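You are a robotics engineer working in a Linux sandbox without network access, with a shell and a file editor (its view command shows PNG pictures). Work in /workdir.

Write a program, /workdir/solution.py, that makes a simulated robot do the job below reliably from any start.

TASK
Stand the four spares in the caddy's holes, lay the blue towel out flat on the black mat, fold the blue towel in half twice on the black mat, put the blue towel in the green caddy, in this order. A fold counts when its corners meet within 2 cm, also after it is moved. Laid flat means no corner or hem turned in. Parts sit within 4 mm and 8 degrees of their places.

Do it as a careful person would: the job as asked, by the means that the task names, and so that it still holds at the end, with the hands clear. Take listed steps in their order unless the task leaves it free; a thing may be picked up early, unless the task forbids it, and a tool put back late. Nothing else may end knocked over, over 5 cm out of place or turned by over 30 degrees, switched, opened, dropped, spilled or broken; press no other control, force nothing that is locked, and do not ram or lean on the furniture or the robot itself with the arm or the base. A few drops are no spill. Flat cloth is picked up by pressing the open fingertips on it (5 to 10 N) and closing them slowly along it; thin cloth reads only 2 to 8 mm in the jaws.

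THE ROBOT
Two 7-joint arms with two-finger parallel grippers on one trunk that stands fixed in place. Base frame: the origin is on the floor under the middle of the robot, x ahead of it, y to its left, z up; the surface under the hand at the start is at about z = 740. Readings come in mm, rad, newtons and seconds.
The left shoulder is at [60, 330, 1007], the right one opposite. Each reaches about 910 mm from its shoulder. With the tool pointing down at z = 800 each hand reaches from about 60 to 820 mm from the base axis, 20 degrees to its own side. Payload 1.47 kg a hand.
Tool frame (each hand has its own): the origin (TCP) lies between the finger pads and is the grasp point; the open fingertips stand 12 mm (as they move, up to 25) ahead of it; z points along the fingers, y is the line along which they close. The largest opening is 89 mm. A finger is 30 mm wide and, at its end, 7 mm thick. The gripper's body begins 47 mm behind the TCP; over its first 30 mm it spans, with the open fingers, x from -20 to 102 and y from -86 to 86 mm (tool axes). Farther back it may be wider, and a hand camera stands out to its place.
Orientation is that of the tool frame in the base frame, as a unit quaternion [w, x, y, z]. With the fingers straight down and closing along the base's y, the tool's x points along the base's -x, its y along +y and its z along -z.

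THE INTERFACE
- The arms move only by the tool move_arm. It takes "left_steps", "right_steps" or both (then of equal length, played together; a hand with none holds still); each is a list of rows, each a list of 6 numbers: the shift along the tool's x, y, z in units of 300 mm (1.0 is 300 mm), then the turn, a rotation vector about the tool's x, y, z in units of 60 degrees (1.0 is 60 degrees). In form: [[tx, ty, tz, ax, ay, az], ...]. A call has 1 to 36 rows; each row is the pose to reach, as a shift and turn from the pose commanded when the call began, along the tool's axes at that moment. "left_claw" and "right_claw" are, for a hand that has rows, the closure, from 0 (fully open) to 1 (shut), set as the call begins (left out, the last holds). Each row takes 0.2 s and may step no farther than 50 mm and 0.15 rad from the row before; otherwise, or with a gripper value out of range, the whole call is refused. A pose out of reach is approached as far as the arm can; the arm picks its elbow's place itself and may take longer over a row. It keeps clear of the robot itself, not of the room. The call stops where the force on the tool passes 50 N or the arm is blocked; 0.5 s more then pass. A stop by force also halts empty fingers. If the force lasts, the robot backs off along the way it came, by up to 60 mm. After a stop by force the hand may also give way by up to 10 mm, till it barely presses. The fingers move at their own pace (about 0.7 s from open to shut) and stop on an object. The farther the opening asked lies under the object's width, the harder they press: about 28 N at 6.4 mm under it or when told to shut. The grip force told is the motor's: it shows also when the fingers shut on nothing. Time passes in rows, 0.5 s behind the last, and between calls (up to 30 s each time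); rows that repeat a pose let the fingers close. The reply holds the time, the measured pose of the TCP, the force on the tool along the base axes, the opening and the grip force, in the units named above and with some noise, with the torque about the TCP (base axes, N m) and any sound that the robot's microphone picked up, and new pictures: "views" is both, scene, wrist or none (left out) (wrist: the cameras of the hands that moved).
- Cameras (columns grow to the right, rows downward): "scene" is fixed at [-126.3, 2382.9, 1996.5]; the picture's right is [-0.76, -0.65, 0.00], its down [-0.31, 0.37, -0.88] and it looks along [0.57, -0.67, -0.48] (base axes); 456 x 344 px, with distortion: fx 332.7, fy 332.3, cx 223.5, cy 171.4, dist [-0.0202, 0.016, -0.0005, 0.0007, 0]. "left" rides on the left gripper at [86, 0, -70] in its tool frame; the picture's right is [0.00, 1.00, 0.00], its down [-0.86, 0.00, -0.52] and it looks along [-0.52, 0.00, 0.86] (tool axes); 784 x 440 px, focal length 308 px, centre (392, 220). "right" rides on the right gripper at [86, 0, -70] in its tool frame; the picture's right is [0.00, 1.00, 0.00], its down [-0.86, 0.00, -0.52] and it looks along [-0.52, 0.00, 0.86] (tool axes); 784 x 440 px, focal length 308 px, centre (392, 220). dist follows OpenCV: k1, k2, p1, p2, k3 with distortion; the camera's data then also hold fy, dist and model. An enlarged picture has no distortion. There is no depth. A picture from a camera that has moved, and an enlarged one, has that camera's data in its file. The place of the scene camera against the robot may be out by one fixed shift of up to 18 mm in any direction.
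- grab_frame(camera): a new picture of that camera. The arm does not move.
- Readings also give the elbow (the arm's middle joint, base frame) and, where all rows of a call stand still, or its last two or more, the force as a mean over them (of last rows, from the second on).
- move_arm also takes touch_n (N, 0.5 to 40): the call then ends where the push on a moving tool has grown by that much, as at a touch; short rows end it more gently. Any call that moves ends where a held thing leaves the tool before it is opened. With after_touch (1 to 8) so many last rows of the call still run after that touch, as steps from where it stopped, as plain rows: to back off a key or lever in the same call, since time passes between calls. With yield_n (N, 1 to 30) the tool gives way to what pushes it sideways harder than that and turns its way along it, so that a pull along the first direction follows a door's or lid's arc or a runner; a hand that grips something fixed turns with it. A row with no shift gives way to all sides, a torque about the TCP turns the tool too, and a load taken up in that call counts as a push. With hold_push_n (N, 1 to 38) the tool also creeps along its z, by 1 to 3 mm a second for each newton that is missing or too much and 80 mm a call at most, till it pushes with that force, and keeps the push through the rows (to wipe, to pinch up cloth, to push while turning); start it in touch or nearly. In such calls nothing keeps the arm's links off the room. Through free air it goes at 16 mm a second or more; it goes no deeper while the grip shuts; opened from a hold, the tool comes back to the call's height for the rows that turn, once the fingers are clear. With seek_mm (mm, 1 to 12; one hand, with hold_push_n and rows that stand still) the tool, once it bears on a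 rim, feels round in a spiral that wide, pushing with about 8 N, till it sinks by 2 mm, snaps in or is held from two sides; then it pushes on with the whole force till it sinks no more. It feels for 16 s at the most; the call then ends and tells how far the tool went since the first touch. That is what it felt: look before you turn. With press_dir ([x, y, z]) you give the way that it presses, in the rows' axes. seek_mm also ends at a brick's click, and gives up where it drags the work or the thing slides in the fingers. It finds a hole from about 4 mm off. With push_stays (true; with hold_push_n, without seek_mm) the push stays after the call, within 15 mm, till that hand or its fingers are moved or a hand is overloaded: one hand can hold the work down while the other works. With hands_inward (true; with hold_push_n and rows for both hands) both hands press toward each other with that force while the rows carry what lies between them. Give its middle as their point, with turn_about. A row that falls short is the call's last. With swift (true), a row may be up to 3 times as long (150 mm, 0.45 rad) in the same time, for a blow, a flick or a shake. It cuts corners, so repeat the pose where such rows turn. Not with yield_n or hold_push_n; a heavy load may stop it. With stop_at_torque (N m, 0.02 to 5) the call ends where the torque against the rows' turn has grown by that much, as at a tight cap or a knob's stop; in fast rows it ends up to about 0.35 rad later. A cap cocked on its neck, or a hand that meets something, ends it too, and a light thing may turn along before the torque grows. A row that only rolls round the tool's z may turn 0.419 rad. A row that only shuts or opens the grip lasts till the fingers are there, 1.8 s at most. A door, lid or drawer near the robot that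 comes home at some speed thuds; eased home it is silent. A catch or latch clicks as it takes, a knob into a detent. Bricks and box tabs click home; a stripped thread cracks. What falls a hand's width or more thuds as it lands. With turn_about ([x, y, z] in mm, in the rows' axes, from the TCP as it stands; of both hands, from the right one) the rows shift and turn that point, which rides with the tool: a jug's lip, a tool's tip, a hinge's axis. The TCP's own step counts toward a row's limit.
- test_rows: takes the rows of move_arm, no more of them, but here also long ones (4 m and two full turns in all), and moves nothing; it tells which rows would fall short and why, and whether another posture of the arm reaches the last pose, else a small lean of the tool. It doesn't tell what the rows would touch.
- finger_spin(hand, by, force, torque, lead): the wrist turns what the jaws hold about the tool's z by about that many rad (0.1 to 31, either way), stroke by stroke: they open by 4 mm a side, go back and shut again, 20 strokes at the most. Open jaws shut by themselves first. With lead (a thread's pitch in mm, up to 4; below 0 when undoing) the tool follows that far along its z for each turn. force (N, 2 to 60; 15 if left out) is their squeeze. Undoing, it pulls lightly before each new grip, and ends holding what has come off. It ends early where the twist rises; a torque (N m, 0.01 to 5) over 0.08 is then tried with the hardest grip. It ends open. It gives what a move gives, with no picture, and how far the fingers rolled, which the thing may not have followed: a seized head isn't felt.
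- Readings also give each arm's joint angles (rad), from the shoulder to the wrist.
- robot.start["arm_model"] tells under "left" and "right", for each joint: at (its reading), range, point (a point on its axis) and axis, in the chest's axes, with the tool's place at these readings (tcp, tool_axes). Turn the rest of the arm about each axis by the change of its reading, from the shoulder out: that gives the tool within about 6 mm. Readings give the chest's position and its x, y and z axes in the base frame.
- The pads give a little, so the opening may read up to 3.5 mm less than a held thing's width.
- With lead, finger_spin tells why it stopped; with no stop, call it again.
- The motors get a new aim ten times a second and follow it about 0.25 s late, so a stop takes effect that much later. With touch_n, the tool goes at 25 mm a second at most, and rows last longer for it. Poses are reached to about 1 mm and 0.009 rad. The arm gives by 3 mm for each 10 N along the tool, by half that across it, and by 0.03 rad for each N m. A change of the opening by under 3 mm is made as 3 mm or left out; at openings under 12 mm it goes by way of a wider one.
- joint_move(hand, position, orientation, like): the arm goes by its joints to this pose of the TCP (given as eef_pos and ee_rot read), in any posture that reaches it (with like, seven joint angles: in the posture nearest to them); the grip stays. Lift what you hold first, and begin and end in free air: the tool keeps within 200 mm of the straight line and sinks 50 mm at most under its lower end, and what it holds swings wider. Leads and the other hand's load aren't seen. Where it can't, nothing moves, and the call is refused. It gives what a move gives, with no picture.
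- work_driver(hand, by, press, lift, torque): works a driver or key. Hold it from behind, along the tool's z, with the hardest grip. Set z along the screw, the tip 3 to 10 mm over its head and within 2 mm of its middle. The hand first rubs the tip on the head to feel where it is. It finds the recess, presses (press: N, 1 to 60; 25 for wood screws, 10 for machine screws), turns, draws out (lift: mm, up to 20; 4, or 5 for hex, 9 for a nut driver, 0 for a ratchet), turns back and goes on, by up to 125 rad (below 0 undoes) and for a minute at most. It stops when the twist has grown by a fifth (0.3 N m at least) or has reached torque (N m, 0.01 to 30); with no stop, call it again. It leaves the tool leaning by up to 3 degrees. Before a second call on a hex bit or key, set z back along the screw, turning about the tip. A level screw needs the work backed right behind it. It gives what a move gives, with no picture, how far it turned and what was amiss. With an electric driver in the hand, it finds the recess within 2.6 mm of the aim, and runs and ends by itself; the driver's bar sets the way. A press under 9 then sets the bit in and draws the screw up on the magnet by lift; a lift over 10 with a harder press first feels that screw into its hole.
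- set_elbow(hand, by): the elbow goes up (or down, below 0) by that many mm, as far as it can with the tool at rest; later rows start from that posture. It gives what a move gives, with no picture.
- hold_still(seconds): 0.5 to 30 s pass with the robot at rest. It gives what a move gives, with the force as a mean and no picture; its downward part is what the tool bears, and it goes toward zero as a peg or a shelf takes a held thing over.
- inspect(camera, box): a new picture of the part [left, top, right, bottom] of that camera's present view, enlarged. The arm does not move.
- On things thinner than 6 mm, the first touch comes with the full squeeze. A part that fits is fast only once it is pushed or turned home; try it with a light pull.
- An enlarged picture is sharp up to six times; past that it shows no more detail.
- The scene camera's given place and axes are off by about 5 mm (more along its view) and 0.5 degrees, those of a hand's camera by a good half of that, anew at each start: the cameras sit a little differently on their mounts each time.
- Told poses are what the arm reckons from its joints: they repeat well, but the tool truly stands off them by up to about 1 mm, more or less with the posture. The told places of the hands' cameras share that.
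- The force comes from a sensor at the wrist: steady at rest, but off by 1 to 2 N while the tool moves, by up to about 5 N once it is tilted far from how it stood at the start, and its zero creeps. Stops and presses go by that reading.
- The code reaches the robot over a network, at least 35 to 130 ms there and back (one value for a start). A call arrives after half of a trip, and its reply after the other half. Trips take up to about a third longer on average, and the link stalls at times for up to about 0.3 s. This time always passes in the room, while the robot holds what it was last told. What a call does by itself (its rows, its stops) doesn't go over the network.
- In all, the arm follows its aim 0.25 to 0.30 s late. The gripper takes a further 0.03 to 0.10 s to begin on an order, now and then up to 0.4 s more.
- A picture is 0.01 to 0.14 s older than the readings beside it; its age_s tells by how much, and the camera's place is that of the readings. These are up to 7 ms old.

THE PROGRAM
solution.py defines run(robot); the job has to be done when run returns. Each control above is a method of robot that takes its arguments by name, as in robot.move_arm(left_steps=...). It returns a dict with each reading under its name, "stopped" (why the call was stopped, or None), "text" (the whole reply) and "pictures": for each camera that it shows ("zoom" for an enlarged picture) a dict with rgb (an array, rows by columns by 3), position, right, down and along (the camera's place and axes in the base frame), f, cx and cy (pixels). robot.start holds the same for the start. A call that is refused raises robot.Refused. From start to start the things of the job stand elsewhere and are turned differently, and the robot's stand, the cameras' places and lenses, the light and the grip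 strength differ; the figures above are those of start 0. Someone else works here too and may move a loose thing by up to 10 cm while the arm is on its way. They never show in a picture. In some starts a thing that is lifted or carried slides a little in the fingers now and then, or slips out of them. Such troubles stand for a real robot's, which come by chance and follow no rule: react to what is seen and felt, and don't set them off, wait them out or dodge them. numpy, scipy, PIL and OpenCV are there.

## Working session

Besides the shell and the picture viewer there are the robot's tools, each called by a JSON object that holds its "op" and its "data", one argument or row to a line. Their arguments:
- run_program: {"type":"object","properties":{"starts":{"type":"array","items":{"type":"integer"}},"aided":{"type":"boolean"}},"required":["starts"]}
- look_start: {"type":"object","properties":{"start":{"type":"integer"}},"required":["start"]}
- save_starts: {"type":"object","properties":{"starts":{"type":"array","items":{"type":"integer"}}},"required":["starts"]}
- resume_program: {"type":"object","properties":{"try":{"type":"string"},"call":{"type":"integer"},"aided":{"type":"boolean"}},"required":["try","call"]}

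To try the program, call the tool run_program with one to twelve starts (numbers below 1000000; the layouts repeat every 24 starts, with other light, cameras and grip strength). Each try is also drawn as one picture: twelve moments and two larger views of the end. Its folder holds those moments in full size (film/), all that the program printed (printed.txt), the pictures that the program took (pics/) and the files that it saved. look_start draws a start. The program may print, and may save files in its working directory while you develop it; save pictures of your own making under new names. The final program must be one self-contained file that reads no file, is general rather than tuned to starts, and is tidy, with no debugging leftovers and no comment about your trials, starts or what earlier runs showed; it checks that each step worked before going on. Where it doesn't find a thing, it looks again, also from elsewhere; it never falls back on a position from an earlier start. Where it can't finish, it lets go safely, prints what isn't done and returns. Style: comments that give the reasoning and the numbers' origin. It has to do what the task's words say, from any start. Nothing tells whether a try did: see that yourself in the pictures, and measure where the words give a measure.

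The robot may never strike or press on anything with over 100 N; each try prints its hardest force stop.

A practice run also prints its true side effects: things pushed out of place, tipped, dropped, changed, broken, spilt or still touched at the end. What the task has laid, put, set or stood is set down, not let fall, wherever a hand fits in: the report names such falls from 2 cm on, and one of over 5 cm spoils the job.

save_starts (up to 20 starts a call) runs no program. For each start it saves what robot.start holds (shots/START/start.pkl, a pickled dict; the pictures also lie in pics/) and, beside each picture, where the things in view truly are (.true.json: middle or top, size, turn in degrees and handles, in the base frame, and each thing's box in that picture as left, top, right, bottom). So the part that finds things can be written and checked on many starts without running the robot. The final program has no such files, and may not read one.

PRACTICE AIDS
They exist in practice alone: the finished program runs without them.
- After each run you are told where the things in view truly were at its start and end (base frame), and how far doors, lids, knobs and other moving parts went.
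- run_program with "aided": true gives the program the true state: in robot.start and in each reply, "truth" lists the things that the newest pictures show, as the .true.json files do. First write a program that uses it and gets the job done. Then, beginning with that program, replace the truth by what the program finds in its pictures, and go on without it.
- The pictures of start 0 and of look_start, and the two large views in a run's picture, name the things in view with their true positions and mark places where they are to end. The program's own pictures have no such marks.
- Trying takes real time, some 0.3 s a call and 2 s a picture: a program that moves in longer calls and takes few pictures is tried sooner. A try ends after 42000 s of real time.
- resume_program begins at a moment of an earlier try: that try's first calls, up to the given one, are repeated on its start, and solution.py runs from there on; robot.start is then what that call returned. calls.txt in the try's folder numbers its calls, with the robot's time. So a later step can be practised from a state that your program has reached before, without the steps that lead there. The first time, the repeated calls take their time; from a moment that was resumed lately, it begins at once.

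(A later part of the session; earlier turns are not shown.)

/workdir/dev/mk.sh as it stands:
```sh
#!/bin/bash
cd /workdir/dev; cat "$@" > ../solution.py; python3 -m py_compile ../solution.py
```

```bash
cd /workdir/src && cat d_1see.py
```

```text
# ---------------------------------------------------------------------------------- seeing the towel

LENGTH, WIDTH = 350., 250.
DIAGONAL = np.hypot(LENGTH, WIDTH)
CLOTH = MAT + 2.5                        # the top of one layer on the mat


class Corner(namedtuple('Corner', 'index tip point angle')):
    """A bend of an outline: its index and tip there, and the point where its two sides would meet."""

    @property
    def gap(self):
        return distance(self.tip, self.point)

    @property
    def square(self):
        """Whether it looks like one of the towel's own corners, if perhaps a curled one."""
        return abs(self.angle - 90) < 24 and self.gap < 14

    @property
    def sharp(self):
        """Turned in by as little as 20 mm, a corner falls 12 mm short of its point."""
        return abs(self.angle - 90) < 14 and self.gap < 8


class Hem(namedtuple('Hem', 'start end inward whole merit')):
    """A stretch of hem. inward: the way from it on to its cloth. whole: it has a square corner at both ends."""

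    @property
    def short(self):
        """Whether it is a long hem with a side of the towel turned in."""
        return self.whole and distance(self.start, self.end) < LENGTH - 14


class Shape:
    """The towel as it lies: its outline, counter-clockwise and a point a millimetre, and its corners."""

    def __init__(self, view, contour, level):
        points = view.on_level(np.vstack([contour[::2], contour[:1]]), level)
        if cv2.contourArea(np.float32(points[:, :2]), True) < 0:
            points = points[::-1]
        along = np.r_[0, np.cumsum(np.linalg.norm(np.diff(points, axis=0), axis=1))]
        self.view = view
        self.outline = np.array([np.interp(np.arange(along[-1]), along, column) for column in points.T]).T
        self.area = area_of(self.outline) / (LENGTH * WIDTH)
        self.middle = self.outline.mean(0)
        # A corner is where the outline turns outward by more than 45 degrees within 50 mm each way.
        ahead, behind = np.roll(self.outline, -50, 0) - self.outline, self.outline - np.roll(self.outline, 50, 0)
        bend = gaussian_filter1d(angle_from(behind, ahead), 8, mode='wrap')
        peaks = np.nonzero((bend > 45) & (bend == maximum_filter1d(bend, 81, mode='wrap')))[0]
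        self.corners = [self.corner_at(index) for index in peaks]

    def along(self, index, steps):
        return self.outline[(index + np.asarray(steps)) % len(self.outline)]

    def depth(self, point):
        """How far inside the outline a point is."""
        return cv2.pointPolygonTest(np.float32(self.outline[::4, :2]), (float(point[0]), float(point[1])), True)

    def shadows(self):
        """By what part the darkest lines well inside it are darker than the cloth beside them."""
        light = np.log(self.view.rgb[..., 1:].mean(2) + 10)
        dark = cv2.GaussianBlur(light, (0, 0), 4) - cv2.GaussianBlur(light, (0, 0), 0.9)
        box, parts = Box.around(self.outline), np.arange(-0.5, 0.5, 0.012)
        points = [box.point(ahead * (box.length - 56), left * (box.width - 56), self.middle[2]) for ahead in parts for left in parts]
        return np.percentile(sample(dark, self.view.pixels(points)), 99)

    def corner_at(self, index):
        sides = []
        for way in (1, -1):
            points = self.along(index, way * np.arange(25, 70))
            direction = np.linalg.svd(points - points.mean(0), full_matrices=False)[2][0]
            sides.append((points.mean(0), direction * np.sign(direction @ (points[-1] - points[0]))))
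        angle = angle_from(sides[0][1], sides[1][1]) % 360
        point = meeting_point(sides)[0] if 30 < angle < 150 else self.outline[index]
        steps = np.arange(-25, 26)
        index += steps[np.linalg.norm(self.along(index, steps) - point, axis=1).argmin()]
        return Corner(index, self.along(index, 0), point, angle)

    def hem_from(self, corner, way):
        """Follows the hem from a corner, forward (1) or back (-1) along the outline, while it runs straight."""
        points = self.along(corner.index, way * np.arange(400))
        steps = np.arange(40, 365)
        bend = way * angle_from(points[steps] - points[np.maximum(steps - 80, 8)], points[steps + 20] - points[steps])
        last = np.argmax(np.r_[np.abs(bend[:-1]) > 30, True])
        end = points[steps[last] + 10]
        others = [other for other in self.corners if other.square and distance(other.tip, end) < 25]
        end, clarity = others[0].tip if others else end, 0.02
        if bend[last] < 0 and steps[last] < 200:
            end, clarity = self.hem_within(points[8], points[steps[last]], way)
        inward = way * toward(heading_of(end - corner.tip) + 90)
        return Hem(corner.tip, end, inward, bool(others), min(distance(corner.tip, end), 300) + 3000 * clarity)

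    def hem_within(self, start, notch, way):
        """Where two hems cross, the upper one goes on over the cloth as a thin dark line.

        Returns its end and by what part it is darker; grain alone gives up to 0.004.
        """
        light = np.log(self.view.rgb[..., 1:].mean(2) + 10)
        dark = (cv2.GaussianBlur(light, (0, 0), 2.5) - cv2.GaussianBlur(light, (0, 0), 0.9)).clip(-0.02, 0.02)
        lines = []
        for angle in range(-12, 13):
            direction = toward(heading_of(notch - start) + angle)
            for aside in range(-4, 5, 2):
                points = notch + aside * np.cross(UP, direction) + np.arange(25, 105)[:, None] * direction
                lines.append((sample(dark, self.view.pixels(points)).mean(), angle))
        clarity, angle = max(lines)
        if clarity < 0.005:
            return notch, 0.
        direction = toward(heading_of(notch - start) + angle)
        ends = notch + np.arange(0, LENGTH - distance(start, notch), 4)[:, None] * direction
        beside = [self.depth(end + 10 * way * np.cross(UP, direction)) > 0 for end in ends]
        return ends[max(np.argmin(beside + [False]) - 1, 0)], clarity


def find_towel(view, area, level=CLOTH):
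    """The shape of the largest blue patch within the area, or None."""
    mask = opened(view.mask('towel'), 2)
    mask[rows, columns] = area.holds(view.on_level(np.c_[columns, rows] + .5, level))
    found = patches(mask, (60 * view.focal / (view.eye[2] - level)) ** 2)
    return Shape(view, found[0], level) if found else None


def thin_lines(image, within):
    """How much each pixel stands out as part of a thin light line, in units of the picture's grain."""
    x, y = np.meshgrid(*[np.arange(-14, 15)] * 2)
    answers = []
    for way in circle(1, 24)[:12]:
        along, across = (x * way[0] + y * way[1]) / 6, (y * way[0] - x * way[1]) / 1.5
        kernel = (1 - across ** 2) * np.exp(-(along ** 2 + across ** 2) / 2)
        answers.append(cv2.filter2D(image, -1, (kernel - kernel.mean()) / kernel.clip(0).sum()))
    # An edge is 4 pixels wide; the sheen on a wrinkle is 20, and is taken off.
    sheen = (cv2.GaussianBlur(image, (0, 0), 3.5) - cv2.GaussianBlur(image, (0, 0), 9)).clip(0)
    return (np.max(answers, 0) - 0.6 * sheen) / np.hypot(1.5 * np.median(np.abs(answers[0][within])), 0.002)


def layer_edges(view, cloth):
    """From 0 to 1, how surely a pixel is on a layer's edge: seen aslant a pale line, or in the shade a dark one."""
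    within = cv2.erode(cloth, np.ones((9, 9)), borderValue=0) > 0
    if not within.any():
        raise Setback('the towel is no longer where it was')
    light, blue = np.log(view.rgb + 10), view.rgb[..., 2]
    # The weave drops out of the ratio of red to blue, except where the blue is overexposed.
    glare = cv2.dilate(np.uint8(blue >= max(0.985 * blue.max(), 215)), np.ones((7, 7)))
    lines = np.maximum(thin_lines(light[..., 0] - light[..., 2], within) / (1 + glare),
                       thin_lines(-light[..., 1:].mean(2), within))
    lines = cv2.dilate(np.float32((lines / 3 - 1).clip(0, 1) * within), np.ones((3, 3)))      # 3 to 6 times the grain
    for piece in patches(cv2.dilate(np.uint8(lines > 0.3), np.ones((15, 15)))):
        if cv2.minEnclosingCircle(np.float32(piece))[1] < 110 and sample(within * 1., piece).all():
            cv2.fillPoly(lines, [np.int32(piece)], 0)       # a short line that ends within the cloth is a crease
    DBG['lines'] = lines  #DBG
    return lines


def trace_layers(view, rays):
    """Where each ray, a row of points that starts on the top layer, leaves that layer, and where the towel.

    The top layer's edge is the cheapest smooth path over all rays. It costs to be off any edge,
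    and to have another edge inside; where none shows, the outline serves. Also returns the picture of all edges.
    """
    cloth = np.zeros(view.grey.shape, np.uint8)
    cv2.fillPoly(cloth, [np.int32(patch) for patch in patches(opened(view.mask('blue')), 2000)], 1)
    edges, pixels, rows = layer_edges(view, cloth), view.pixels(rays), np.arange(len(rays))
    on = np.logical_or.accumulate(((sample(cloth, pixels) > 0) & view.inside(pixels))[:, ::-1], 1)[:, ::-1]
    rim, line = (on.sum(1) - 1).clip(0), sample(edges, pixels)
    passed = np.maximum.accumulate(np.pad(line, ((0, 0), (4, 0)))[:, :-4], 1)
    line[rows, rim] = 0.7
    costs = 1 - line + 0.35 * passed + 2 * ~on
    steps, total, back = np.arange(-5, 6), costs[0], []
    for cost, sideways in zip(costs[1:], np.where(line[1:] < 0.5, 0.52, 0.02)):
        options = np.array([np.roll(total, step) + sideways * abs(step) for step in steps])
        back.append(steps[options.argmin(0)])
        total = options.min(0) + cost
    path = [total.argmin()]
    for step in back[::-1]:
        path.append((path[-1] - step[path[-1]]) % len(total))
    return rays[rows, path[::-1]], rays[rows, rim], edges


def stray_hem(view, edges, starts, heading):
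    """The end of a hem that comes out from under the top layer at one of the points, about along the heading.

    It is an unbroken line, with plain cloth on both sides for at least 4 mm. Returns a list of one end or none.
    """
    found = []
    for angle in range(-30, 31, 5):
        way = toward(heading + angle)
        points = starts[:, None] + np.arange(1, 30)[:, None] * way
        left, line, right = (sample(edges, view.pixels(points + aside * np.cross(UP, way))) for aside in (3, 0, -3))
        unbroken = np.logical_and.accumulate(line > 0.5, 1)
        plain = (unbroken & (np.maximum(left, right) < 0.3)).sum(1)
        found += [(length, start + (run + 1) * way) for length, start, run in zip(plain, starts, unbroken.sum(1)) if length >= 4]
    return [end for _, end in sorted(found, key=lambda hem: hem[0])[-1:]]


# top: the top layer's corner. others: those of the other layers that show.
# blunt: how far the top one falls short of the point where its sides would meet.
Tips = namedtuple('Tips', 'top others blunt')


def tips_in(view, frame):
    """The layers' corners as seen on the frame's level.

    The frame stands on the corner of the rectangle round the towel, which lies behind it and to its right.
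    """
    fan = np.array([toward(frame.heading + angle) for angle in np.arange(-5, 95, 0.4)])
    edge, rim, edges = trace_layers(view, frame.point(-62, -85, frame.centre[2]) + fan[:, None] * np.arange(10, 135, 0.5)[:, None])
    outward = toward(frame.heading + 45)
    # A curled corner is blunt; its point is about over the middle of the blunt part.
    out = edge @ outward
    middle = edge[out > out.max() - 3].mean(0)
    top = middle + (out.max() + 1 - middle @ outward) * outward
    out = rim @ outward
    others = list(rim[find_peaks(out, height=out.max() - 35, prominence=1.2, distance=9)[0]] + 0.5 * outward)
    edge = edge[np.linalg.norm(edge - top, axis=1) < 40]
    far_side = (edge - top) @ toward(frame.heading - 45) > 0
    for starts, heading in ((edge[far_side], frame.heading), (edge[~far_side], frame.heading + 90)):
        others += [end for end in stray_hem(view, edges, starts, heading) if all(distance(end, tip) > 6 for tip in others)]
    local = frame.local(edge)
    return Tips(top, others, (local.max(0).sum() - local.sum(1).max()) / np.sqrt(2))


def locate_tips(views, frame):
    """The layers' corners, with their heights from two views."""
    def locate(tip, partners):
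        meetings = [meeting_point([(view.eye, unit(seen - view.eye)) for view, seen in zip(views, (tip, partner))])
                    for partner in partners]
        meetings = [(point, miss) for point, miss in meetings if miss < 2 and MAT - 4 < point[2] < MAT + 32]
        # Where the views disagree, the first and more slanting one is the surer.
        return min(meetings, key=lambda meeting: meeting[1], default=[tip])[0]

    first, second = (tips_in(view, frame) for view in views)
    others = [locate(tip, second.others) for tip in first.others if distance(tip, first.top) > 3]
    return Tips(locate(first.top, [second.top]), others, first.blunt)
```

```bash
cd /workdir/src && cat a_base.py; cat final.sh
```

```text
"""Stand four spares in a caddy, then spread a towel, fold it twice and lay it in the caddy.

Lengths are in mm and angles in degrees, in the base frame. All places come from the hand cameras;
the scene camera is too far off to be of use. Only the things' sizes and colours are given here.
"""
from collections import Counter, namedtuple
from itertools import combinations, product

import cv2
import numpy as np
from scipy.ndimage import gaussian_filter1d, map_coordinates, maximum_filter1d
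from scipy.optimize import least_squares
from scipy.signal import find_peaks
from scipy.spatial.transform import Rotation

UP = np.array([0., 0., 1.])
HANDS = ('left', 'right')
OTHER = {'left': 'right', 'right': 'left'}
SIDE = {'left': 1, 'right': -1}
SHOULDER = {hand: np.array([60., 330. * SIDE[hand]]) for hand in HANDS}
WIDE = 88.8                              # the full opening, as it reads
CAMERA = np.array([86., 0., -70.])       # a hand camera in its tool's frame
FINGERTIP = (((15, 47.5, 10.1), (15, 50.5, 10.1)),      # an open finger's outline, in the tool's frame:
             ((15, 52.4, 8), (15, 52.4, -3)),           # its front edge, its back, the end of its pad
             ((-8, 45.4, 11.5), (10, 45.4, 11.5)))
LOOK_DOWN = 31                           # with this lean of the tool its camera looks straight down
ELBOW_LIMIT = -378                       # the wall is at y = -545, and the elbow's housing is bulky
PATIENCE = 6000                          # seconds; one go at the towel takes about 600

TABLE = 740.
MAT = TABLE + 3
CADDY_FLOOR, BLOCK_TOP, CADDY_RIM = MAT + 1, MAT + 29, MAT + 31

# Hue from, hue to, least saturation, after white balance. Glare pales the pot's lid and the
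# carton's top, so their limits are low; wood (0.5) differs from the phial (0.75) in saturation.
# Amber is what the phial's orange turns to where it is overexposed.
COLOURS = {'blue': (195, 235, 0.22), 'towel': (195, 235, 0.3), 'green': (100, 165, 0.25), 'yellow': (41, 66, 0.42),
           'orange': (12, 37, 0.66), 'amber': (30, 56, 0.58), 'wood': (20, 42, 0.36)}
GLARE = 215                              # from this value on, a channel may have been clipped before the balancing


class Setback(Exception):
    """A step has not worked out."""


# ---------------------------------------------------------------------------------- geometry

def unit(vector):
    return np.asarray(vector, float) / np.linalg.norm(vector)


def distance(a, b):
    return float(np.linalg.norm(np.subtract(a, b)))


def wrap(angle, period=360):
    """The equal angle nearest to zero."""
    return (angle + period / 2) % period - period / 2


def toward(heading):
    """The level unit vector with this heading."""
    return np.array([np.cos(np.radians(heading)), np.sin(np.radians(heading)), 0.])


def heading_of(vector):
    return float(np.degrees(np.arctan2(vector[1], vector[0])))


def angle_from(first, second):
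    """The turn about the vertical from one vector to another; also for rows of vectors."""
    return np.degrees(np.arctan2(np.cross(first, second)[..., 2], (first * second).sum(-1)))


def at_height(point, z):
    return np.array([point[0], point[1], z], float)


def turn(axis, angle):
    return Rotation.from_rotvec(np.radians(angle) * np.asarray(axis, float)).as_matrix()


def turn_between(first, second):
    """The rotation vector (rad) from one orientation to another, in the first one's axes."""
    return Rotation.from_matrix(first.T @ second).as_rotvec()


def tool(heading=0., lean=0., roll=0.):
    """The orientation with the fingers leaning from straight down toward the heading.

    At roll 0 the camera is on the upper, far side and the jaws close across the heading.
    """
    return turn(UP, heading) @ turn([0, -1, 0], lean) @ np.diag([1., -1., -1.]) @ turn(UP, roll)


def bearing(hand, point):
    """The heading from a hand's shoulder to a point. Leaning this way is easiest on the wrist."""
    return heading_of(np.asarray(point[:2]) - SHOULDER[hand])


def outstretched(hand, point, lean, roll=0.):
    return np.array(point, float), tool(bearing(hand, point), lean, roll)


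def raised(pose, by):
    return pose[0] + by * UP, pose[1]


def looking(eye, axes=tool(0, LOOK_DOWN)):
    """The tool's pose that puts its camera at the eye."""
    return np.asarray(eye, float) - axes @ CAMERA, axes


def finger_length(opening):
    """How far the fingertips stand ahead of the TCP: 12 mm when open, 24 when shut.

    The fingers swing on links of 55 mm whose pivots lie 8.9 mm off the middle.
    """
    return np.sqrt(55 ** 2 - (opening / 2 - 8.9) ** 2) - 30.04


def meeting_point(lines):
    """The point nearest to all (origin, direction) lines, and its greatest distance from them."""
    across = [np.eye(3) - np.outer(way, way) for _, way in lines]
    point = np.linalg.solve(sum(across), sum(a @ origin for a, (origin, _) in zip(across, lines)))
    return point, max(np.linalg.norm(np.cross(point - origin, way)) for origin, way in lines)


def circle(radius, count=32, phase=0.):
    angles = np.radians(phase + np.arange(count) * 360 / count)
    return radius * np.c_[np.cos(angles), np.sin(angles)]


# ---------------------------------------------------------------------------------- pictures

def sample(image, pixels):
    """Interpolated values of a one-channel image; a pixel's middle lies at +0.5."""
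    return map_coordinates(image, [pixels[..., 1] - .5, pixels[..., 0] - .5], order=1, mode='nearest')


def patches(mask, least=1):
    """The outer contours of a mask's patches, largest first, in pixel coordinates."""
    contours = cv2.findContours(mask.astype(np.uint8), cv2.RETR_EXTERNAL, cv2.CHAIN_APPROX_NONE)[0]
    contours = sorted(contours, key=cv2.contourArea, reverse=True)
    return [c[:, 0] + .5 for c in contours if cv2.contourArea(c) >= least]


def opened(mask, size=3):
    return cv2.morphologyEx(mask.astype(np.uint8), cv2.MORPH_OPEN, np.ones((size, size)))


def area_of(polygon):
    return cv2.contourArea(np.float32(polygon[:, :2]))


class Box(namedtuple('Box', 'centre heading length width')):
    """A level rectangle; its length lies along the heading."""

    @classmethod
    def around(cls, points, near=0.):
        """The smallest one that holds the points, with the heading nearest to `near`."""
        centre, sides, angle = cv2.minAreaRect(np.float32(np.asarray(points)[:, :2]))
        heading = near + wrap(angle - near, 90)
        if round((heading - angle) / 90) % 2:
            sides = sides[::-1]
        return cls(at_height(centre, MAT), heading, *sides)

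    def point(self, ahead=0., left=0., z=MAT):
        return at_height(self.centre + ahead * toward(self.heading) + left * toward(self.heading + 90), z)

    def local(self, points):
        """Ahead and to the left of the middle."""
        return (np.asarray(points)[..., :2] - self.centre[:2]) @ turn(UP, self.heading)[:2, :2]

    def holds(self, points, margin=0.):
        return (np.abs(self.local(points)) <= np.array([self.length, self.width]) / 2 + margin).all(-1)


def around(point, size):
    return Box(at_height(point, MAT), 0., size, size)


class View:
    """A hand camera's picture, corrected for the camera's seat and its colour cast."""

    def __init__(self, picture, shift=np.zeros(3), gains=1.):
        self.axes = np.array([picture[key] for key in ('right', 'down', 'along')], float).T
        self.eye = np.array(picture['position'], float) + self.axes @ shift
        self.focal = picture['f']
        self.middle = np.array([picture['cx'], picture['cy']], float)
        self.rgb = np.float32(picture['rgb'] * gains)
        smooth = cv2.GaussianBlur(self.rgb, (0, 0), 0.7)
        self.grey = smooth.mean(2)
        self.hue, self.saturation, self.value = cv2.split(cv2.cvtColor(smooth, cv2.COLOR_RGB2HSV))

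    def blank(self, points):
        """Takes the colour out of the convex thing with these corners."""
        cv2.fillConvexPoly(self.saturation, cv2.convexHull(np.int32(self.pixels(points))), 0)

    def pixels(self, points):
        local = (np.asarray(points, float) - self.eye) @ self.axes
        return self.middle + self.focal * local[..., :2] / np.maximum(local[..., 2:], 1)

    def rays(self, pixels):
        flat = (np.asarray(pixels, float) - self.middle) / self.focal
        rays = np.concatenate([flat, np.ones_like(flat[..., :1])], -1) @ self.axes.T
        return rays / np.linalg.norm(rays, axis=-1, keepdims=True)

    def on_level(self, pixels, z):
        rays = self.rays(pixels)
        return self.eye + rays * (z - self.eye[2]) / np.minimum(rays[..., 2:], -0.01)

    def mask(self, colour):
        first, last, least = COLOURS[colour]
        return (self.hue > first) & (self.hue < last) & (self.saturation > least) & (self.value > 25)

    def inside(self, pixels, margin=2):
        return ((pixels > margin) & (pixels < np.array(self.grey.shape[::-1]) - margin)).all(-1)


# ---------------------------------------------------------------------------------- the robot

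class Arm:
    """One arm's kinematics, to foresee where its elbow will go."""

    def __init__(self, model, chest):
        self.zero = np.array(model['at'])
        self.limits = np.array(model['range']).T
        self.pivots = np.array(model['point']) + chest
        self.hinges = np.array([unit(axis) for axis in model['axis']])
        self.tcp = np.array(model['tcp']) + chest
        self.tool_axes = Rotation.from_matrix(np.array(model['tool_axes']).T).as_matrix()

    def forward(self, joints):
        """The tool's pose, and each joint's pivot and axis."""
        turns = Rotation.from_rotvec(self.hinges * (joints - self.zero)[:, None]).as_matrix()
        axes, shift, pivots, hinges = np.eye(3), np.zeros(3), [], []
        for pivot, hinge, joint in zip(self.pivots, self.hinges, turns):
            pivots.append(axes @ pivot + shift)
            hinges.append(axes @ hinge)
            axes, shift = axes @ joint, shift + axes @ (pivot - joint @ pivot)
        return axes @ self.tcp + shift, axes @ self.tool_axes, np.array(pivots), np.array(hinges)

    def reach(self, joints, pose, elbow_y=None, locked=()):
        """The joints that give the pose with the least change, as rows do, and the elbow's y.

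        With elbow_y the one joint to spare is used to bring the elbow there.
        """
        for _ in range(40):
            point, axes, pivots, hinges = self.forward(joints)
            error = np.r_[pose[0] - point, 200 * axes @ turn_between(axes, pose[1])]    # 200 mm a radian
            slopes = np.vstack([np.cross(hinges, point - pivots).T, 200 * hinges.T])
            slopes[:, list(locked)] = 0
            if elbow_y is not None:
                error = np.r_[error, 0.2 * (elbow_y - pivots[3, 1])]
                slopes = np.vstack([slopes, 0.2 * np.cross(hinges, pivots[3] - pivots)[:, 1] * (np.arange(7) < 3)])
            if np.linalg.norm(error) < 0.3:
                break
            change = slopes.T @ np.linalg.solve(slopes @ slopes.T + 100 * np.eye(len(error)), error)
            joints = np.clip(joints + change * 0.3 / max(np.abs(change).max(), 0.3), *self.limits)
        return joints, pivots[3, 1]

    def neutral(self, pose):
        """The joints that give the pose with the elbow on top and the forearm least twisted."""
        joints = np.array([0., 0., 0., 2., 0., 0.5, 0.])
        for locked in ((2, 4), (2,)):
            joints = self.reach(joints, pose, locked=locked)[0]
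        return joints

    def middle_line(self, pose):
        """Points along the arm from the elbow to the fingers."""
        pivots = self.forward(self.neutral(pose))[2]
        return np.linspace(pivots[[3, 4, 6]], [*pivots[[4, 6]], pose[0]], 8).reshape(-1, 3)

    def outmost_elbow(self, joints, path):
        outmost = np.inf
        for pose in path:
            joints, elbow_y = self.reach(joints, pose)
            outmost = min(outmost, elbow_y)
        return outmost


class Rig:
    """The robot, moved by poses in the base frame."""

    def __init__(self, robot):
        self.robot = robot
        self.reply = robot.start
        dbg_start(robot)  #DBG
        self.arms = {hand: Arm(robot.start['arm_model'][hand], np.array(robot.start['chest position'])) for hand in HANDS}
        self.shift = {hand: np.zeros(3) for hand in HANDS}
        self.gains = {hand: np.ones(3) for hand in HANDS}
        self.stopped = None

    def position(self, hand):
        return np.array(self.reply[hand + '_eef_pos'], float)

    def axes(self, hand):
        w, x, y, z = self.reply[hand + '_ee_rot']
        return Rotation.from_quat([x, y, z, w]).as_matrix()

    def pose(self, hand):
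        return self.position(hand), self.axes(hand)

    def joints(self, hand):
        return np.array(self.reply[hand + '_joint angles'])

    def reaches(self, hand, pose):
        """Whether the arm gets there with its elbow still bent and its wrist short of the stop at 3.05 rad."""
        arm = self.arms[hand]
        joints = arm.neutral(pose)
        return distance(arm.forward(joints)[0], pose[0]) < 2 and joints[3] > 0.7 and abs(joints[6]) < 2.75

    def room_between(self, poses):
        """The least distance between the arms' middle lines with the hands in these poses."""
        left, right = (self.arms[hand].middle_line(poses[hand]) for hand in HANDS)
        return np.linalg.norm(left[:, None] - right, axis=2).min()

    def time_used(self):
        """The part of the time allowed for the job that has gone by."""
        return self.reply['clock'] / PATIENCE

    def opening(self, hand):
        return self.reply[hand + '_opening']

    def call(self, control, **arguments):
        try:
            self.reply = getattr(self.robot, control)(**arguments)
        except self.robot.Refused as refusal:
            raise Setback(f'{control} was refused: {refusal}')
        self.stopped = self.reply['stopped']
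        dbg_call(self, control)  #DBG

    def view(self, hand, box=None):
        """A camera's picture, or the part of it in a box, enlarged."""
        reply = self.robot.inspect(camera=hand, box=box) if box else self.robot.grab_frame(camera=hand)
        dbg_truth(reply, 1)  #DBG
        view = View(reply['pictures']['zoom' if box else hand], self.shift[hand], self.gains[hand])
        opening = self.opening(hand)
        for side in (1, -1):                          # the pads take on the colour of what is near them
            pad = [(x, side * (opening / 2 + y), z) for x in (-16, 16) for y in (-0.5, 8) for z in (-30, finger_length(opening))]
            view.blank(self.position(hand) + pad @ self.axes(hand).T)
        return view

    def play(self, paths, jaws=None, **options):
        """Plays one pose a row, 36 rows a call, until a call is stopped."""
        for first in range(0, len(next(iter(paths.values()))), 36):
            arguments = dict(options)
            for hand, path in paths.items():
                origin, axes = self.pose(hand)
                arguments[hand + '_steps'] = [
                    np.r_[axes.T @ (point - origin) / 300, np.degrees(turn_between(axes, goal)) / 60].tolist()
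                    for point, goal in path[first:first + 36]]
                opening = jaws.get(hand) if isinstance(jaws, dict) else jaws
                if opening is not None:
                    arguments[hand + '_claw'] = float(np.clip(1 - opening / WIDE, 0, 1))
            self.call('move_arm', **arguments)
            if self.stopped:
                break

    def move(self, routes, jaws=None, step=35., rest=0, **options):
        """Moves hands through (point, axes) poses together, `step` mm a row; None keeps a value.

        Without a touch guard or a push, a stop or a pose that is not reached is a setback.
        """
        routes = {hand: route if isinstance(route, list) else [route] for hand, route in routes.items()}
        paths = {hand: [self.pose(hand)] for hand in routes}
        for leg in range(max(map(len, routes.values()))):
            legs = {}
            for hand, route in routes.items():
                origin, axes = paths[hand][-1]
                point, goal = route[min(leg, len(route) - 1)]
                legs[hand] = (origin, axes, np.zeros(3) if point is None else point - origin,
                              np.zeros(3) if goal is None else turn_between(axes, goal))
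            rows = int(max(max(np.linalg.norm(shift) / step, np.linalg.norm(spin) / 0.13)
                           for _, _, shift, spin in legs.values())) + 1
            for hand, (origin, axes, shift, spin) in legs.items():
                paths[hand] += [(origin + shift * part, axes @ Rotation.from_rotvec(spin * part).as_matrix())
                                for part in np.arange(1, rows + 1) / rows]
        if 'right' in paths:
            self.keep_elbow_in(paths['right'])
        self.play({hand: path[1:] + path[-1:] * rest for hand, path in paths.items()}, jaws, **options)
        if not options:
            if self.stopped:
                raise Setback(f'a move was stopped ({self.stopped})')
            for hand, path in paths.items():
                if distance(self.position(hand), path[-1][0]) > 25:
                    note('SHORT', hand, self.position(hand), self.joints(hand).round(2).tolist(), why(self))  #DBG
                    raise Setback(f'the {hand} hand did not reach {path[-1][0].round()}')

    def keep_elbow_in(self, path):
        """Swings the right elbow inward first if the path would take it to the wall."""
        arm, joints = self.arms['right'], self.joints('right')
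        pose = arm.forward(joints)[:2]
        now = self.reply['right_elbow'][1]
        if arm.outmost_elbow(joints, path) > min(ELBOW_LIMIT, now - 3):
            return
        postures = [joints]
        for inward in range(30, 211, 30):       # in small steps, as the tool strays between postures
            postures.append(arm.reach(postures[-1], pose, now + inward)[0])
            if arm.outmost_elbow(postures[-1], path) > ELBOW_LIMIT + 15:
                note('swing', inward, now, self.position('right'), path[-1][0])  #DBG
                for posture in postures[1:]:
                    self.posture('right', path[0], posture)
                return
        raise Setback('the right elbow would meet the wall')

    def grip(self, hands, opening, **options):
        """Opens or shuts the jaws in place; such a row lasts till the fingers are there."""
        hands = [hands] if isinstance(hands, str) else hands
        self.play({hand: [self.pose(hand)] for hand in hands}, opening, **options)

    def rise(self, hands, by, jaws=None):
        hands = [hands] if isinstance(hands, str) else hands
        self.move({hand: (self.position(hand) + by * UP, None) for hand in hands}, jaws)

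    def posture(self, hand, pose, like=None):
        """Goes to a pose by the joints.

        Rows let the elbow drift, and may turn the forearm over where the wrist gets straight.
        Not for poses with the wrist bent up: to those joint_move swings the elbow far out.
        """
        like = self.arms[hand].neutral(pose) if like is None else like
        x, y, z, w = Rotation.from_matrix(pose[1]).as_quat().tolist()
        try:
            self.call('joint_move', hand=hand, position=pose[0].tolist(), orientation=[w, x, y, z], like=like.tolist())
        except Setback:
            note('REFUSED', hand, pose[0], like)  #DBG
            if distance(pose[0], self.position(hand)) < 3:
                raise
            self.move({hand: pose})
        if np.abs(like - self.joints(hand)).max() > 0.12: note('POSTURE', hand, pose[0], like.round(2).tolist(), self.joints(hand).round(2).tolist(), self.reply[hand + '_elbow'])  #DBG
        if self.stopped:
            raise Setback(f'the {hand} arm was stopped ({self.stopped})')

    def calibrate(self, hand, views):
        """Finds how a camera sits from where it sees the tips of the open fingers.

        The fingers are dark and ride with the camera, so they stay dark in the brightest of
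        several pictures. What is left, a turn of about 0.3 degrees, is 0.5 mm at working range.
        """
        image = np.log(np.max([view.grey for view in views], 0) + 20)
        lean = np.radians(LOOK_DOWN)
        to_camera = np.array([[0, 1, 0], [-np.cos(lean), 0, -np.sin(lean)], [-np.sin(lean), 0, np.cos(lean)]])
        shifts = np.stack(np.meshgrid(*[np.arange(-32, 32, 0.5)] * 2), -1).reshape(-1, 1, 2)
        lines = []
        for side in (1, -1):
            score = 0
            for ends in FINGERTIP:
                local = (np.linspace(*ends, 8) * [1, side, 1] - CAMERA) @ to_camera.T
                pixels = views[0].middle + views[0].focal * local[:, :2] / local[:, 2:]
                outward = side * unit(pixels[-1] - pixels[0])[::-1] * [1.5, -1.5]
                score = score + (sample(image, pixels + shifts + outward)
                                 - sample(image, pixels + shifts - outward)).mean(1).clip(0) ** 0.5
            tip = to_camera @ (np.mean(FINGERTIP[0], 0) * [1, side, 1] - CAMERA)
            seen = tip[:2] / tip[2] + shifts[score.argmax(), 0] / views[0].focal
            lines.append((tip, unit([*seen, 1])))
        shift, miss = meeting_point(lines)
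        if miss < 1.5 and np.abs(shift).max() < 14:
            self.shift[hand] = shift
#!/bin/bash
# the clean build
cd /workdir/src; cat a_base.py b_find.py c_spares.py d_*.py | grep -v '#DBG$' > ../solution.py; python3 -m py_compile ../solution.py
grep -nE 'DBG|TRUTH|\b(note|keep|state|gaps|towel|say|why)\(' ../solution.py | grep -vE '_towel\('
python3 - <<'P'
import ast,builtins,collections
src=open('/workdir/solution.py').read(); t=ast.parse(src)
loads=collections.Counter(n.id for n in ast.walk(t) if isinstance(n,ast.Name) and isinstance(n.ctx,ast.Load))+collections.Counter(n.attr for n in ast.walk(t) if isinstance(n,ast.Attribute))
glob=set()
for n in t.body:
    if isinstance(n,(ast.FunctionDef,ast.ClassDef)): glob.add(n.name)
    elif isinstance(n,(ast.Import,ast.ImportFrom)): glob|={(a.asname or a.name) for a in n.names}
    elif isinstance(n,ast.Assign): glob|={m.id for x in n.targets for m in ast.walk(x) if isinstance(m,ast.Name)}
print('unused',[g for g in glob if not loads[g]],[f.name for c in t.body if isinstance(c,ast.ClassDef) for f in c.body if isinstance(f,ast.FunctionDef) and not loads[f.name]])
for f in [n for n in t.body if isinstance(n,ast.FunctionDef)]+[f for c in t.body if isinstance(c,ast.ClassDef) for f in c.body if isinstance(f,ast.FunctionDef)]:
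    st={n.id for n in ast.walk(f) if isinstance(n,ast.Name) and isinstance(n.ctx,ast.Store)}|{a.arg for a in ast.walk(f) if isinstance(a,ast.arg)}|{n.name for n in ast.walk(f) if isinstance(n,(ast.FunctionDef,ast.ExceptHandler)) and n is not f}
    ld={n.id for n in ast.walk(f) if isinstance(n,ast.Name) and isinstance(n.ctx,ast.Load)}
    if st-ld-{'_','self',None}: print(f.name,'unused',st-ld-{'_',None})
    if ld-st-glob-set(dir(builtins)): print(f.name,'UNDEFINED',ld-st-glob-set(dir(builtins)))
L=src.split('\n'); print(len(L),'lines; long:',[(i+1,len(l)) for i,l in enumerate(L) if len(l)>130])
P
```

```bash
cd /workdir/dev && cat u7.py; ls -d /workdir/tries/* 2>/dev/null | tail -5; ls /workdir | head -30
```

```text
import glob,re,sys,numpy as np
R=[]
for d in sorted(d for p in sys.argv[1].split(',') for d in glob.glob('../runs/%s*'%p)):
    last=None; first=True; rows=[]
    for l in open(d+'/notes.txt'):
        m=re.search(r' ST (tips far|hems|tips pile|scraped|laid|tips caddy).* N (\[.*?\]) F (\[.*?\]) (\[\[.*\]\])',l)
        if not m: continue
        k=m.group(1); N,F,C=(np.array(eval(m.group(i))) for i in (2,3,4))
        if k in('tips far','hems'): last=(N,F,C); first=True
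        elif k=='tips pile':
            if first: rows.append([last,(N,F,C),(N,F,C),None]); first=False
            else: rows[-1][2]=(N,F,C)
        elif k=='laid': rows[-1][3]=(N,F,C)
    for a,b,c,e in rows:
        f=lambda v:'%3d %3d %3d'%tuple(v); g=lambda C:max(np.linalg.norm(p-q) for p in C for q in C)
        print(d[-2:],'half N',f(a[0]),'F',f(a[1]),'| land N',f(b[0]),'F',f(b[1]),'top',f(b[2][1]-b[2][3]),'| end N',f(c[0]),'F',f(c[1]),'top',f(c[2][1]-c[2][3]),'g%.0f'%g(c[2]),'laid g%.0f'%g(e[2]) if e else '')
        R.append(np.r_[a[0],a[1],b[0],b[1],b[2][1]-b[2][3],c[0],c[1],c[2][1]-c[2][3]])
print(np.median(R,0).reshape(-1,3).tolist())
__pycache__
dev
pics
runs
shots
solution.py
src
src_bak1
src_bak2
src_bak3
src_bak4
src_bak5
src_bak6
start0
tab.py
```

```bash
cd /workdir/src && cat dbg.py; cat mk.sh ex.sh x12.py x11.py
```

```text
# ---- development hooks
import time, pickle
np.set_printoptions(precision=1, suppress=True, linewidth=200)
TRUTH = {}; DBG = dict(rounds=20, n=0, calls=0, elbow=0, t0=time.time(), verbose=False, rig=None, log=[])
def dbg_truth(reply, count=0):
    DBG['calls'] += count
    for t in reply.get('truth', None) or []:
        TRUTH[t['name'] + ('T' if 'top' in t else '')] = t
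def dbg_call(rig, control):
    DBG['rig'] = rig; DBG['calls'] += 1; dbg_truth(rig.reply)
    e = rig.reply['right_elbow'][1]
    if rig.stopped and 'as was asked' not in rig.stopped and 'touch' not in rig.stopped and 'push' not in rig.stopped: note('STOP', rig.stopped[:150], rig.position('right'), rig.position('left'))
    if e < -385 and e < DBG['elbow'] - 3: DBG['elbow'] = e; note('ELBOW', e, rig.position('right'))
    if DBG['verbose']: note(control, *[(rig.position(h), rig.opening(h), np.round(rig.reply[h + '_joint angles'], 1).tolist()) for h in HANDS], str(rig.stopped)[:60])
def say(*a):
    print('%.0f' % (DBG['rig'].reply['clock'] if DBG['rig'] else 0), *[round(float(x), 1) if isinstance(x, (float, np.floating)) else x for x in a])
def note(*a):
    with open('notes.txt', 'a') as f: print('%.0f #%d' % (DBG['rig'].reply['clock'] if DBG['rig'] else 0, DBG['calls']), *[round(float(x), 1) if isinstance(x, (float, np.floating)) else x for x in a], file=f)
def corners():
    t = TRUTH.get('blue towel'); return t and np.array(t['own_corners'])
def towel(tag=''):
    c = corners()
    if c is not None: note('TOWEL', tag, c.astype(int).tolist(), int(TRUTH['blue towel']['top_z']))
def keep(view, name='', marks=(), lines=(), true=True):
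    o = np.ascontiguousarray(view.rgb.clip(0, 255).astype(np.uint8)[:, :, ::-1])
    for p in marks: cv2.circle(o, tuple(map(int, view.pixels(p))), 4, (0, 255, 255), 1)
    for l in lines: cv2.polylines(o, [view.pixels(l).astype(np.int32)], True, (0, 255, 0), 1)
    if true and corners() is not None:
        for i, p in enumerate(corners()):
            q = tuple(map(int, np.clip(view.pixels(p), -99, 999))); cv2.circle(o, q, 2, (0, 0, 255), 1); cv2.putText(o, str(i), (q[0] + 4, q[1]), 0, 0.45, (0, 0, 255))
    DBG['n'] += 1; cv2.putText(o, '%d %s t=%.0f' % (DBG['n'], name, DBG['rig'].reply['clock'] if DBG['rig'] else 0), (10, 22), 0, 0.7, (0, 255, 0), 2)
    cv2.imwrite('top%03d.png' % DBG['n'], o)
    DBG['log'].append((name, view.eye, view.axes, view.rgb.clip(0, 255).astype(np.uint8), dict(TRUTH), (view.focal, view.middle)))
def scene(name='', at=(590, -20, 950.), size=330):
    robot = DBG['rig'].robot
    if 'sview' not in DBG:
        p = robot.start.get('pictures', {}).get('scene')
        if p is None: p = robot.grab_frame(camera='scene')['pictures']['scene']; DBG['calls'] += 1
        DBG['sview'] = View(p)
    v = DBG['sview']; u = v.pixels(at); k = v.focal * size / distance(at, v.eye)
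    r = robot.inspect(camera='scene', box=[int(u[0] - k * 1.3), int(u[1] - k), int(min(456, u[0] + k * 1.3)), int(u[1] + k)]); dbg_truth(r, 1); keep(View(r['pictures']['zoom']), name); towel(name)
def dbg_end():
    pickle.dump(DBG['log'], open('log.pkl', 'wb')); say('real', time.time() - DBG['t0'])
ARM={'left': {'at': [0.47717, -0.08604, 0.0384, 2.06123, 0.00349, 1.16658, -2.62759], 'range': [[-3.05433, 3.05433], [-2.02458, 2.05949], [-3.05433, 3.05433], [-0.05236, 3.15905], [-3.05433, 3.05433], [-1.65806, 3.10669], [-3.05433, 3.05433]], 'point': [[60.0, 330.0, 0.0], [60.0, 330.0, 0.0], [37.6, 341.6, 291.9], [83.2, 315.8, 296.4], [383.8, 145.7, 232.9], [383.8, 145.7, 232.9], [449.9, 108.4, 135.8]], 'axis': [[0.0, 0.0, -1.0], [0.4592, 0.8883, 0.0], [0.0763, -0.0394, -0.9963], [0.4928, 0.8701, 0.0033], [-0.8005, 0.4519, 0.3936], [0.4916, 0.8708, 0.0], [0.0002, -0.0002, 1.0]], 'slides': [False, False, False, False, False, False, False], 'tcp': [449.9, 108.4, -14.0], 'tool_axes': [[-1.0, 0.0, 0.0002], [0.0, 1.0, 0.0002], [-0.0002, 0.0002, -1.0]]}, 'right': {'at': [-1.53135, -0.50702, 1.34809, 1.95913, 0.51103, 1.33884, 2.79846], 'range': [[-3.05433, 3.05433], [-2.02458, 2.05949], [-3.05433, 3.05433], [-0.05236, 3.15905], [-3.05433, 3.05433], [-1.65806, 3.10669], [-3.05433, 3.05433]], 'point': [[60.0, -330.0, 0.0], [60.0, -330.0, 0.0], [54.4, -187.8, 256.1], [105.9, -195.9, 261.8], [447.2, -277.6, 248.2], [447.2, -277.6, 248.2], [518.7, -302.8, 151.1]], 'axis': [[0.0, 0.0, 1.0], [0.9992, 0.0395, 0.0], [-0.0192, 0.4852, 0.8742], [0.1871, 0.8606, -0.4736], [0.9163, -0.3267, -0.2318], [0.3364, 0.9417, 0.0024], [-0.001, 0.003, -1.0]], 'slides': [False, False, False, False, False, False, False], 'tcp': [518.5, -302.4, 1.3], 'tool_axes': [[-1.0, -0.0001, 0.001], [-0.0001, 1.0, 0.003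], [-0.001, 0.003, -1.0]]}, 'chest': [0.1, -0.1, 1007.1]}
def dbg_start(robot):
    robot.start.setdefault('arm_model', ARM); robot.start.setdefault('chest position', ARM['chest']); dbg_truth(robot.start)

def resumed(robot, setup=None):
    rig = Rig(robot); DBG['rig'] = rig
    if setup:
        note('SETUP', repr(setup))
        rig.shift = {h: np.array(v) for h, v in setup['shift'].items()}; rig.gains = {h: np.array(v) for h, v in setup['gains'].items()}
        return rig, Bench(Box(np.array(setup['mat'][0]), *setup['mat'][1:]), 480.)
    rig.reply = robot.hold_still(seconds=0.5); rig.grip(HANDS, WIDE); DBG['calls'] += 3
    robot.start['pictures'] = {h: robot.grab_frame(camera=h)['pictures'][h] for h in HANDS}
    return rig, set_up(rig)
LAYOUTS={0: [450, 108, 993], 1: [438, 150, 1000], 2: [380, 98, 1082], 3: [454, 89, 1003], 4: [451, 103, 1027], 5: [446, 125, 1059], 6: [432, 165, 1026], 7: [434, 160, 1036], 8: [382, 90, 1074], 9: [366, 138, 1079], 10: [382, 84, 1070], 11: [492, 89, 1039], 12: [376, 108, 1070], 13: [372, 124, 1080], 14: [446, 123, 1058], 15: [440, 145, 1003], 16: [383, 84, 1084], 17: [445, 127, 1018], 18: [451, 103, 1027], 19: [452, 99, 1052], 20: [442, 136, 1036], 21: [448, 115, 980], 22: [384, 78, 1083], 23: [438, 149, 1040]}
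def layout(robot): return min(LAYOUTS, key=lambda k: distance(LAYOUTS[k], robot.start['left_eef_pos']))

def gap_between(P): return max(distance(p, q) for p in P for q in P)
def resumed_any(robot):
    """SETUPS: {clock: (name, setup)}"""
    name, setup = SETUPS[min(SETUPS, key=lambda c: abs(c - robot.start['clock']))]
    DBG['name'] = name; return resumed(robot, setup)

def show_grips(shape, grips):
    p = 'top%03d.png' % DBG['n']; o = cv2.imread(p); P = lambda q: tuple(map(int, shape.view.pixels(q)))
    for h, (q, R) in grips.items():
        q = at_height(q, CLOTH)
        for sg in (1, -1): cv2.line(o, P(q + sg * 24 * R[:, 1] + 15 * R[:, 0]), P(q + sg * 24 * R[:, 1] - 15 * R[:, 0]), (255, 0, 255), 2)
    cv2.imwrite(p, o)

def zoom(rig, hand, name, box=(232, 100, 552, 340)):
    r = rig.robot.inspect(camera=hand, box=list(box)); dbg_truth(r, 1); keep(View(r['pictures']['zoom'], rig.shift[hand], rig.gains[hand]), name); towel(name)
def gaps(tag):
    c = corners()
    if c is None: return
    pairs = ((0, 3), (1, 2)) if tag == 'fold1' else list(combinations(range(4), 2))
    g = max(distance(c[a], c[b]) for a, b in pairs); h = max(distance(c[a, :2], c[b, :2]) for a, b in pairs)
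    note('GAP', tag, g, h, (c - c.mean(0)).astype(int).tolist()); DBG.setdefault('gaps', []).append('%s %d/%d' % (tag, g, h))
def why(rig):
    odd = [l for l in rig.reply['text'].split(chr(10)) if not l.startswith(('clock', 'left_', 'right_', 'chest', 'left joints', 'right joints', 'truth'))]
    return [(rig.position(h), rig.joints(h).round(1).tolist()) for h in HANDS], odd

def ordered():
    """true corners NL NR FL FR (as they lay flat)"""
    c = corners()
    if 'order' not in DBG: DBG['order'] = sorted(range(4), key=lambda k: (c[k, 0] > c[:, 0].mean(), -c[k, 1]))
    return c[DBG['order']]
def state(tag):
    if corners() is None: return note('ST', tag)
    c = ordered(); note('ST', tag, 'N', (c[0] - c[1]).astype(int).tolist(), 'F', (c[2] - c[3]).astype(int).tolist(), c.astype(int).tolist())
def zoom_at(rig, hand, point, half, name):
    p, R = rig.pose(hand); l = np.radians(LOOK_DOWN)
    A = R @ np.array([[0, 1, 0], [-np.cos(l), 0, -np.sin(l)], [-np.sin(l), 0, np.cos(l)]]).T
    q = (point - p - R @ CAMERA) @ A; u = np.array([392, 220]) + 308 * q[:2] / q[2]; k = 308 * half / q[2]
    box = [int(max(0, u[0] - k)), int(max(0, u[1] - k)), int(min(784, u[0] + k)), int(min(440, u[1] + k))]
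    if box[2] - box[0] < 8 or box[3] - box[1] < 8: return
    r = rig.robot.inspect(camera=hand, box=box); dbg_truth(r, 1); v = View(r['pictures']['zoom'], rig.shift[hand], rig.gains[hand]); keep(v, name); return v
def observer(rig, point):
    R = tool(-90, 66, 0)
    p, _ = looking(at_height(point, MAT + 165) + [0, 360, 0], R); note('obs', p)
    rig.posture('left', (p + [0, 0, 100], tool(-70, 10, 0)))
    rig.move({'left': (p, R)}, WIDE, rest=1)
#!/bin/bash
# usage: mk.sh entry.py  (dev build)
cd /workdir/src; cat a_base.py b_find.py c_spares.py $(ls d_*.py 2>/dev/null) dbg.py $1 > ../solution.py; python3 -m py_compile ../solution.py; python3 -m pyflakes ../solution.py 2>/dev/null
#!/bin/bash
# ex.sh file 'ARGS'
cd /workdir/src; (echo "ARGS = dict($2)"; cat $1) > _v.py; ./res.sh _v.py $(cat states.txt)
def run(robot):
    rig, bench = resumed_any(robot)
    try:
        shape = find_towel(rig.view('right'), around((645, -80), 420), MAT + 10)
        o = np.argsort(corners()[:, 2]); DBG['order'] = o[[2, 3, 1, 0]]
        pile = stow(rig, Box.around(shape.outline), Box(np.array([648., -405, MAT]), 0, 236, 178))
    except Setback as e: say('SETBACK', e)
    finally: dbg_end()
def xscrape(rig, edge, inward, bite, steps, push=10, look=None, tilt0=8, gap=8, lean=0):
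    """steps: (opening, tilt, pin shift inward)"""
    def tilted(tilt):
        return turn(np.cross(inward, UP), tilt) @ tool(heading_of(inward) - 90)
    def to_pin(axes, opening):
        return axes @ [0, -opening / 2, finger_length(opening)]
    def tell(tag):
        o = max(rig.opening('right'), 0); p, R = rig.pose('right'); a = p + to_pin(R, o); b = a + o * R[:, 1]
        F, T = (np.array([rig.reply['right_ft_force'], rig.reply['right_ft_torque']]) - free); f, t = F @ R, T @ R
        where = (1000 * t[0] + finger_length(o) * f[1]) / max(-f[2], 2) / (o / 2 + 3.5)
        say(tag, 'o', o, 'pin', (a - edge) @ inward, a[2] - MAT, 'out', (b - edge) @ inward, b[2] - MAT, 'F', F @ inward, F[2], 'w', where, rig.stopped and rig.stopped[30:60] or '', DBG['rel']())
        if look: look(tag)
    opening = bite + gap
    pose = at_height(edge + bite * inward, CLOTH) - to_pin(tilted(tilt0), opening), tilted(tilt0)
    rig.posture('right', raised(pose, 110))
    rig.move({'right': raised(pose, 32)}, opening, rest=2)
    free = np.array([rig.reply['right_ft_force'], rig.reply['right_ft_torque']])
    if look: look('before')
    rig.move({'right': pose}, step=5, touch_n=4)
    rig.play({'right': [rig.pose('right')] * 2}, hold_push_n=push); tell('down')
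    for narrower, tilt, shift in steps:
        pin = rig.position('right') + to_pin(rig.axes('right'), opening) + shift * inward
        rig.play({'right': [(pin - to_pin(tilted(tilt), narrower), tilted(tilt))] * 2}, hold_push_n=push)
        if narrower != opening: rig.play({'right': [rig.pose('right')] * 2}, narrower, hold_push_n=push); tell('shut')
        opening = narrower
    rig.move({'right': (rig.position('right') + 15 * UP, None)}, touch_n=30); tell('up')

def run(robot):
    rig, bench = resumed_any(robot)
    try:
        shape = find_towel(rig.view('right'), around((645, -80), 420), MAT + 10)
        pile = Box.around(shape.outline); side = pile.point(-pile.length / 2, ARGS.pop('left', 0)); side = side - shape.depth(side) * toward(pile.heading)
        c0 = corners(); o = np.argsort(c0[:, 2]); rel = lambda: say('REL', (corners()[o] - c0[o]).round().astype(int).tolist(), 'gap', gap_between(corners()))
        say('side', side, (c0[o] - c0[o[0]]).round().astype(int).tolist())
        look = None; DBG['rel'] = lambda: (corners()[o] - c0[o])[[0, 3], :2].round().astype(int).tolist()
        if ARGS.pop('see', 0):
            observer(rig, side)
            def look(tag): zoom_at(rig, 'left', side + [8, 15, 8], 32, tag)
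        xscrape(rig, side, toward(pile.heading), look=look, **ARGS); rel()
    except Setback as e: say('SETBACK', e)
    finally: dbg_end()
```

```bash
cd /workdir/dev && ls ../runs | sed 's/_start.*//' | uniq -c | tail -22; python3 u7.py 12 2>&1 | tail -50
```

```text
      1 110
      1 111
      1 112
      1 113
      1 114
      1 115
      1 116
      1 117
      1 118
      1 119
      1 120
      1 121
      1 122
     12 123
     12 124
      1 125
      1 126
      1 127
      1 128
      1 129
      1 130
      1 131
84 half N   6 -10  33 F  -1   3   4 | land N  -2 -20 -12 F   1   1   2 top  -2   3  27 | end N  -3 -29  13 F   8  -9   0 top   9  -5   1 g37 laid g30
85 half N   2   0   8 F  -1   1   8 | land N   2   1  -2 F  -3   0   4 top   8  -6  10 | end N   2   1  -2 F  -3   0   4 top   8  -6  10 g14 laid g12
85 half N  16  10  11 F  -1   1   2 | land N  -9   8  -5 F  -2   2   1 top   0  -5  21 | end N  -9   6  -2 F  -2   2   1 top   3  -4  13 g14 laid g14
86 half N  -2   1   8 F  -1   1  10 | land N   4   1  -7 F  -2   0   5 top   0  -4  14 | end N   1   1  -8 F  -1  -1   4 top   7  -7   9 g13 laid g13
88 half N  13   8  11 F   4  -2   6 | land N  -1   9  -4 F   6  -7   5 top  12 -10  11 | end N  -1   9  -4 F   6  -7   5 top  12 -10  11 g19 laid g11
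88 half N  -5   0   3 F  -1  -1   8 | land N  12   3   0 F  -5   0   4 top   2  -4  12 | end N  12   3   0 F  -5   0   4 top   2  -4  12 g21 laid g31
90 half N  14  -1  22 F  -1   0   2 | land N -10   0  -5 F   2  -3   1 top   3  -4  18 | end N  -7  -1  -2 F   4  -5   2 top   8  -2   9 g12 laid g12
90 half N  -9   1  13 F   0  -1  10 | land N  21   7 -20 F  19  -3   6 top  10 -13  21 | end N  12   3 -12 F  13  -1   6 top  12  -7  13 g24 laid g15
91 half N  -2  -2   7 F  -2   3   4 | land N   2  -2  -1 F  -2   3   2 top  -1  -1   8 | end N   2  -2  -2 F   0   2   2 top   8  -5   7 g14 laid g14
91 half N  -4  -5   4 F  -1  -1   3 | land N   4  -2  -4 F  -2   0   1 top   7  -4   6 | end N   4  -2  -4 F  -2   0   1 top   7  -4   6 g14 laid g12
92 half N  -1  -1   6 F  -1  -6   4 | land N   1  -1  -7 F   0  -6   1 top   6  -6   9 | end N  -1  -3  -3 F  -1  -6   2 top   7  -4   4 g9 laid g11
92 half N  -1  -8  -2 F  -1   2   9 | land N  14 -10   0 F -11   9   7 top  -3   0  11 | end N  14 -10   0 F -11   9   7 top  -3   0  11 g29 laid g26
94 half N  -2  -2   9 F   0  -2   7 | land N   0   0  -3 F   0  -3   8 top   3  -3  13 | end N  -1  -2  -1 F   1  -4   1 top   6  -1   4 g7 laid g9
94 half N -13 -11   0 F   0  12   8 | land N  -3 -21   3 F   3   9   3 top  13  31   8 | end N  -3 -21   0 F   0   5   3 top   9  25  12 g29 laid g42
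95 half N  -8   2   7 F  -2   1   5 | land N  10   1 -12 F   0   0   2 top   0   1  14 | end N   8  -3  -7 F  -1  -4   2 top   3   1   9 g12 laid g12
95 half N  -5   0   7 F  -1   0   2 | land N   9   4  -9 F  -1  -2   4 top  -3  -2  15 | end N   6   4 -10 F  -1  -2   2 top   3  -4  13 g14 laid g16
Traceback (most recent call last):
  File "/workdir/dev/u7.py", line 5, in <module>
    for l in open(d+'/notes.txt'):
             ~~~~^^^^^^^^^^^^^^^^
FileNotFoundError: [Errno 2] No such file or directory: '../runs/124_start1000/notes.txt'
```

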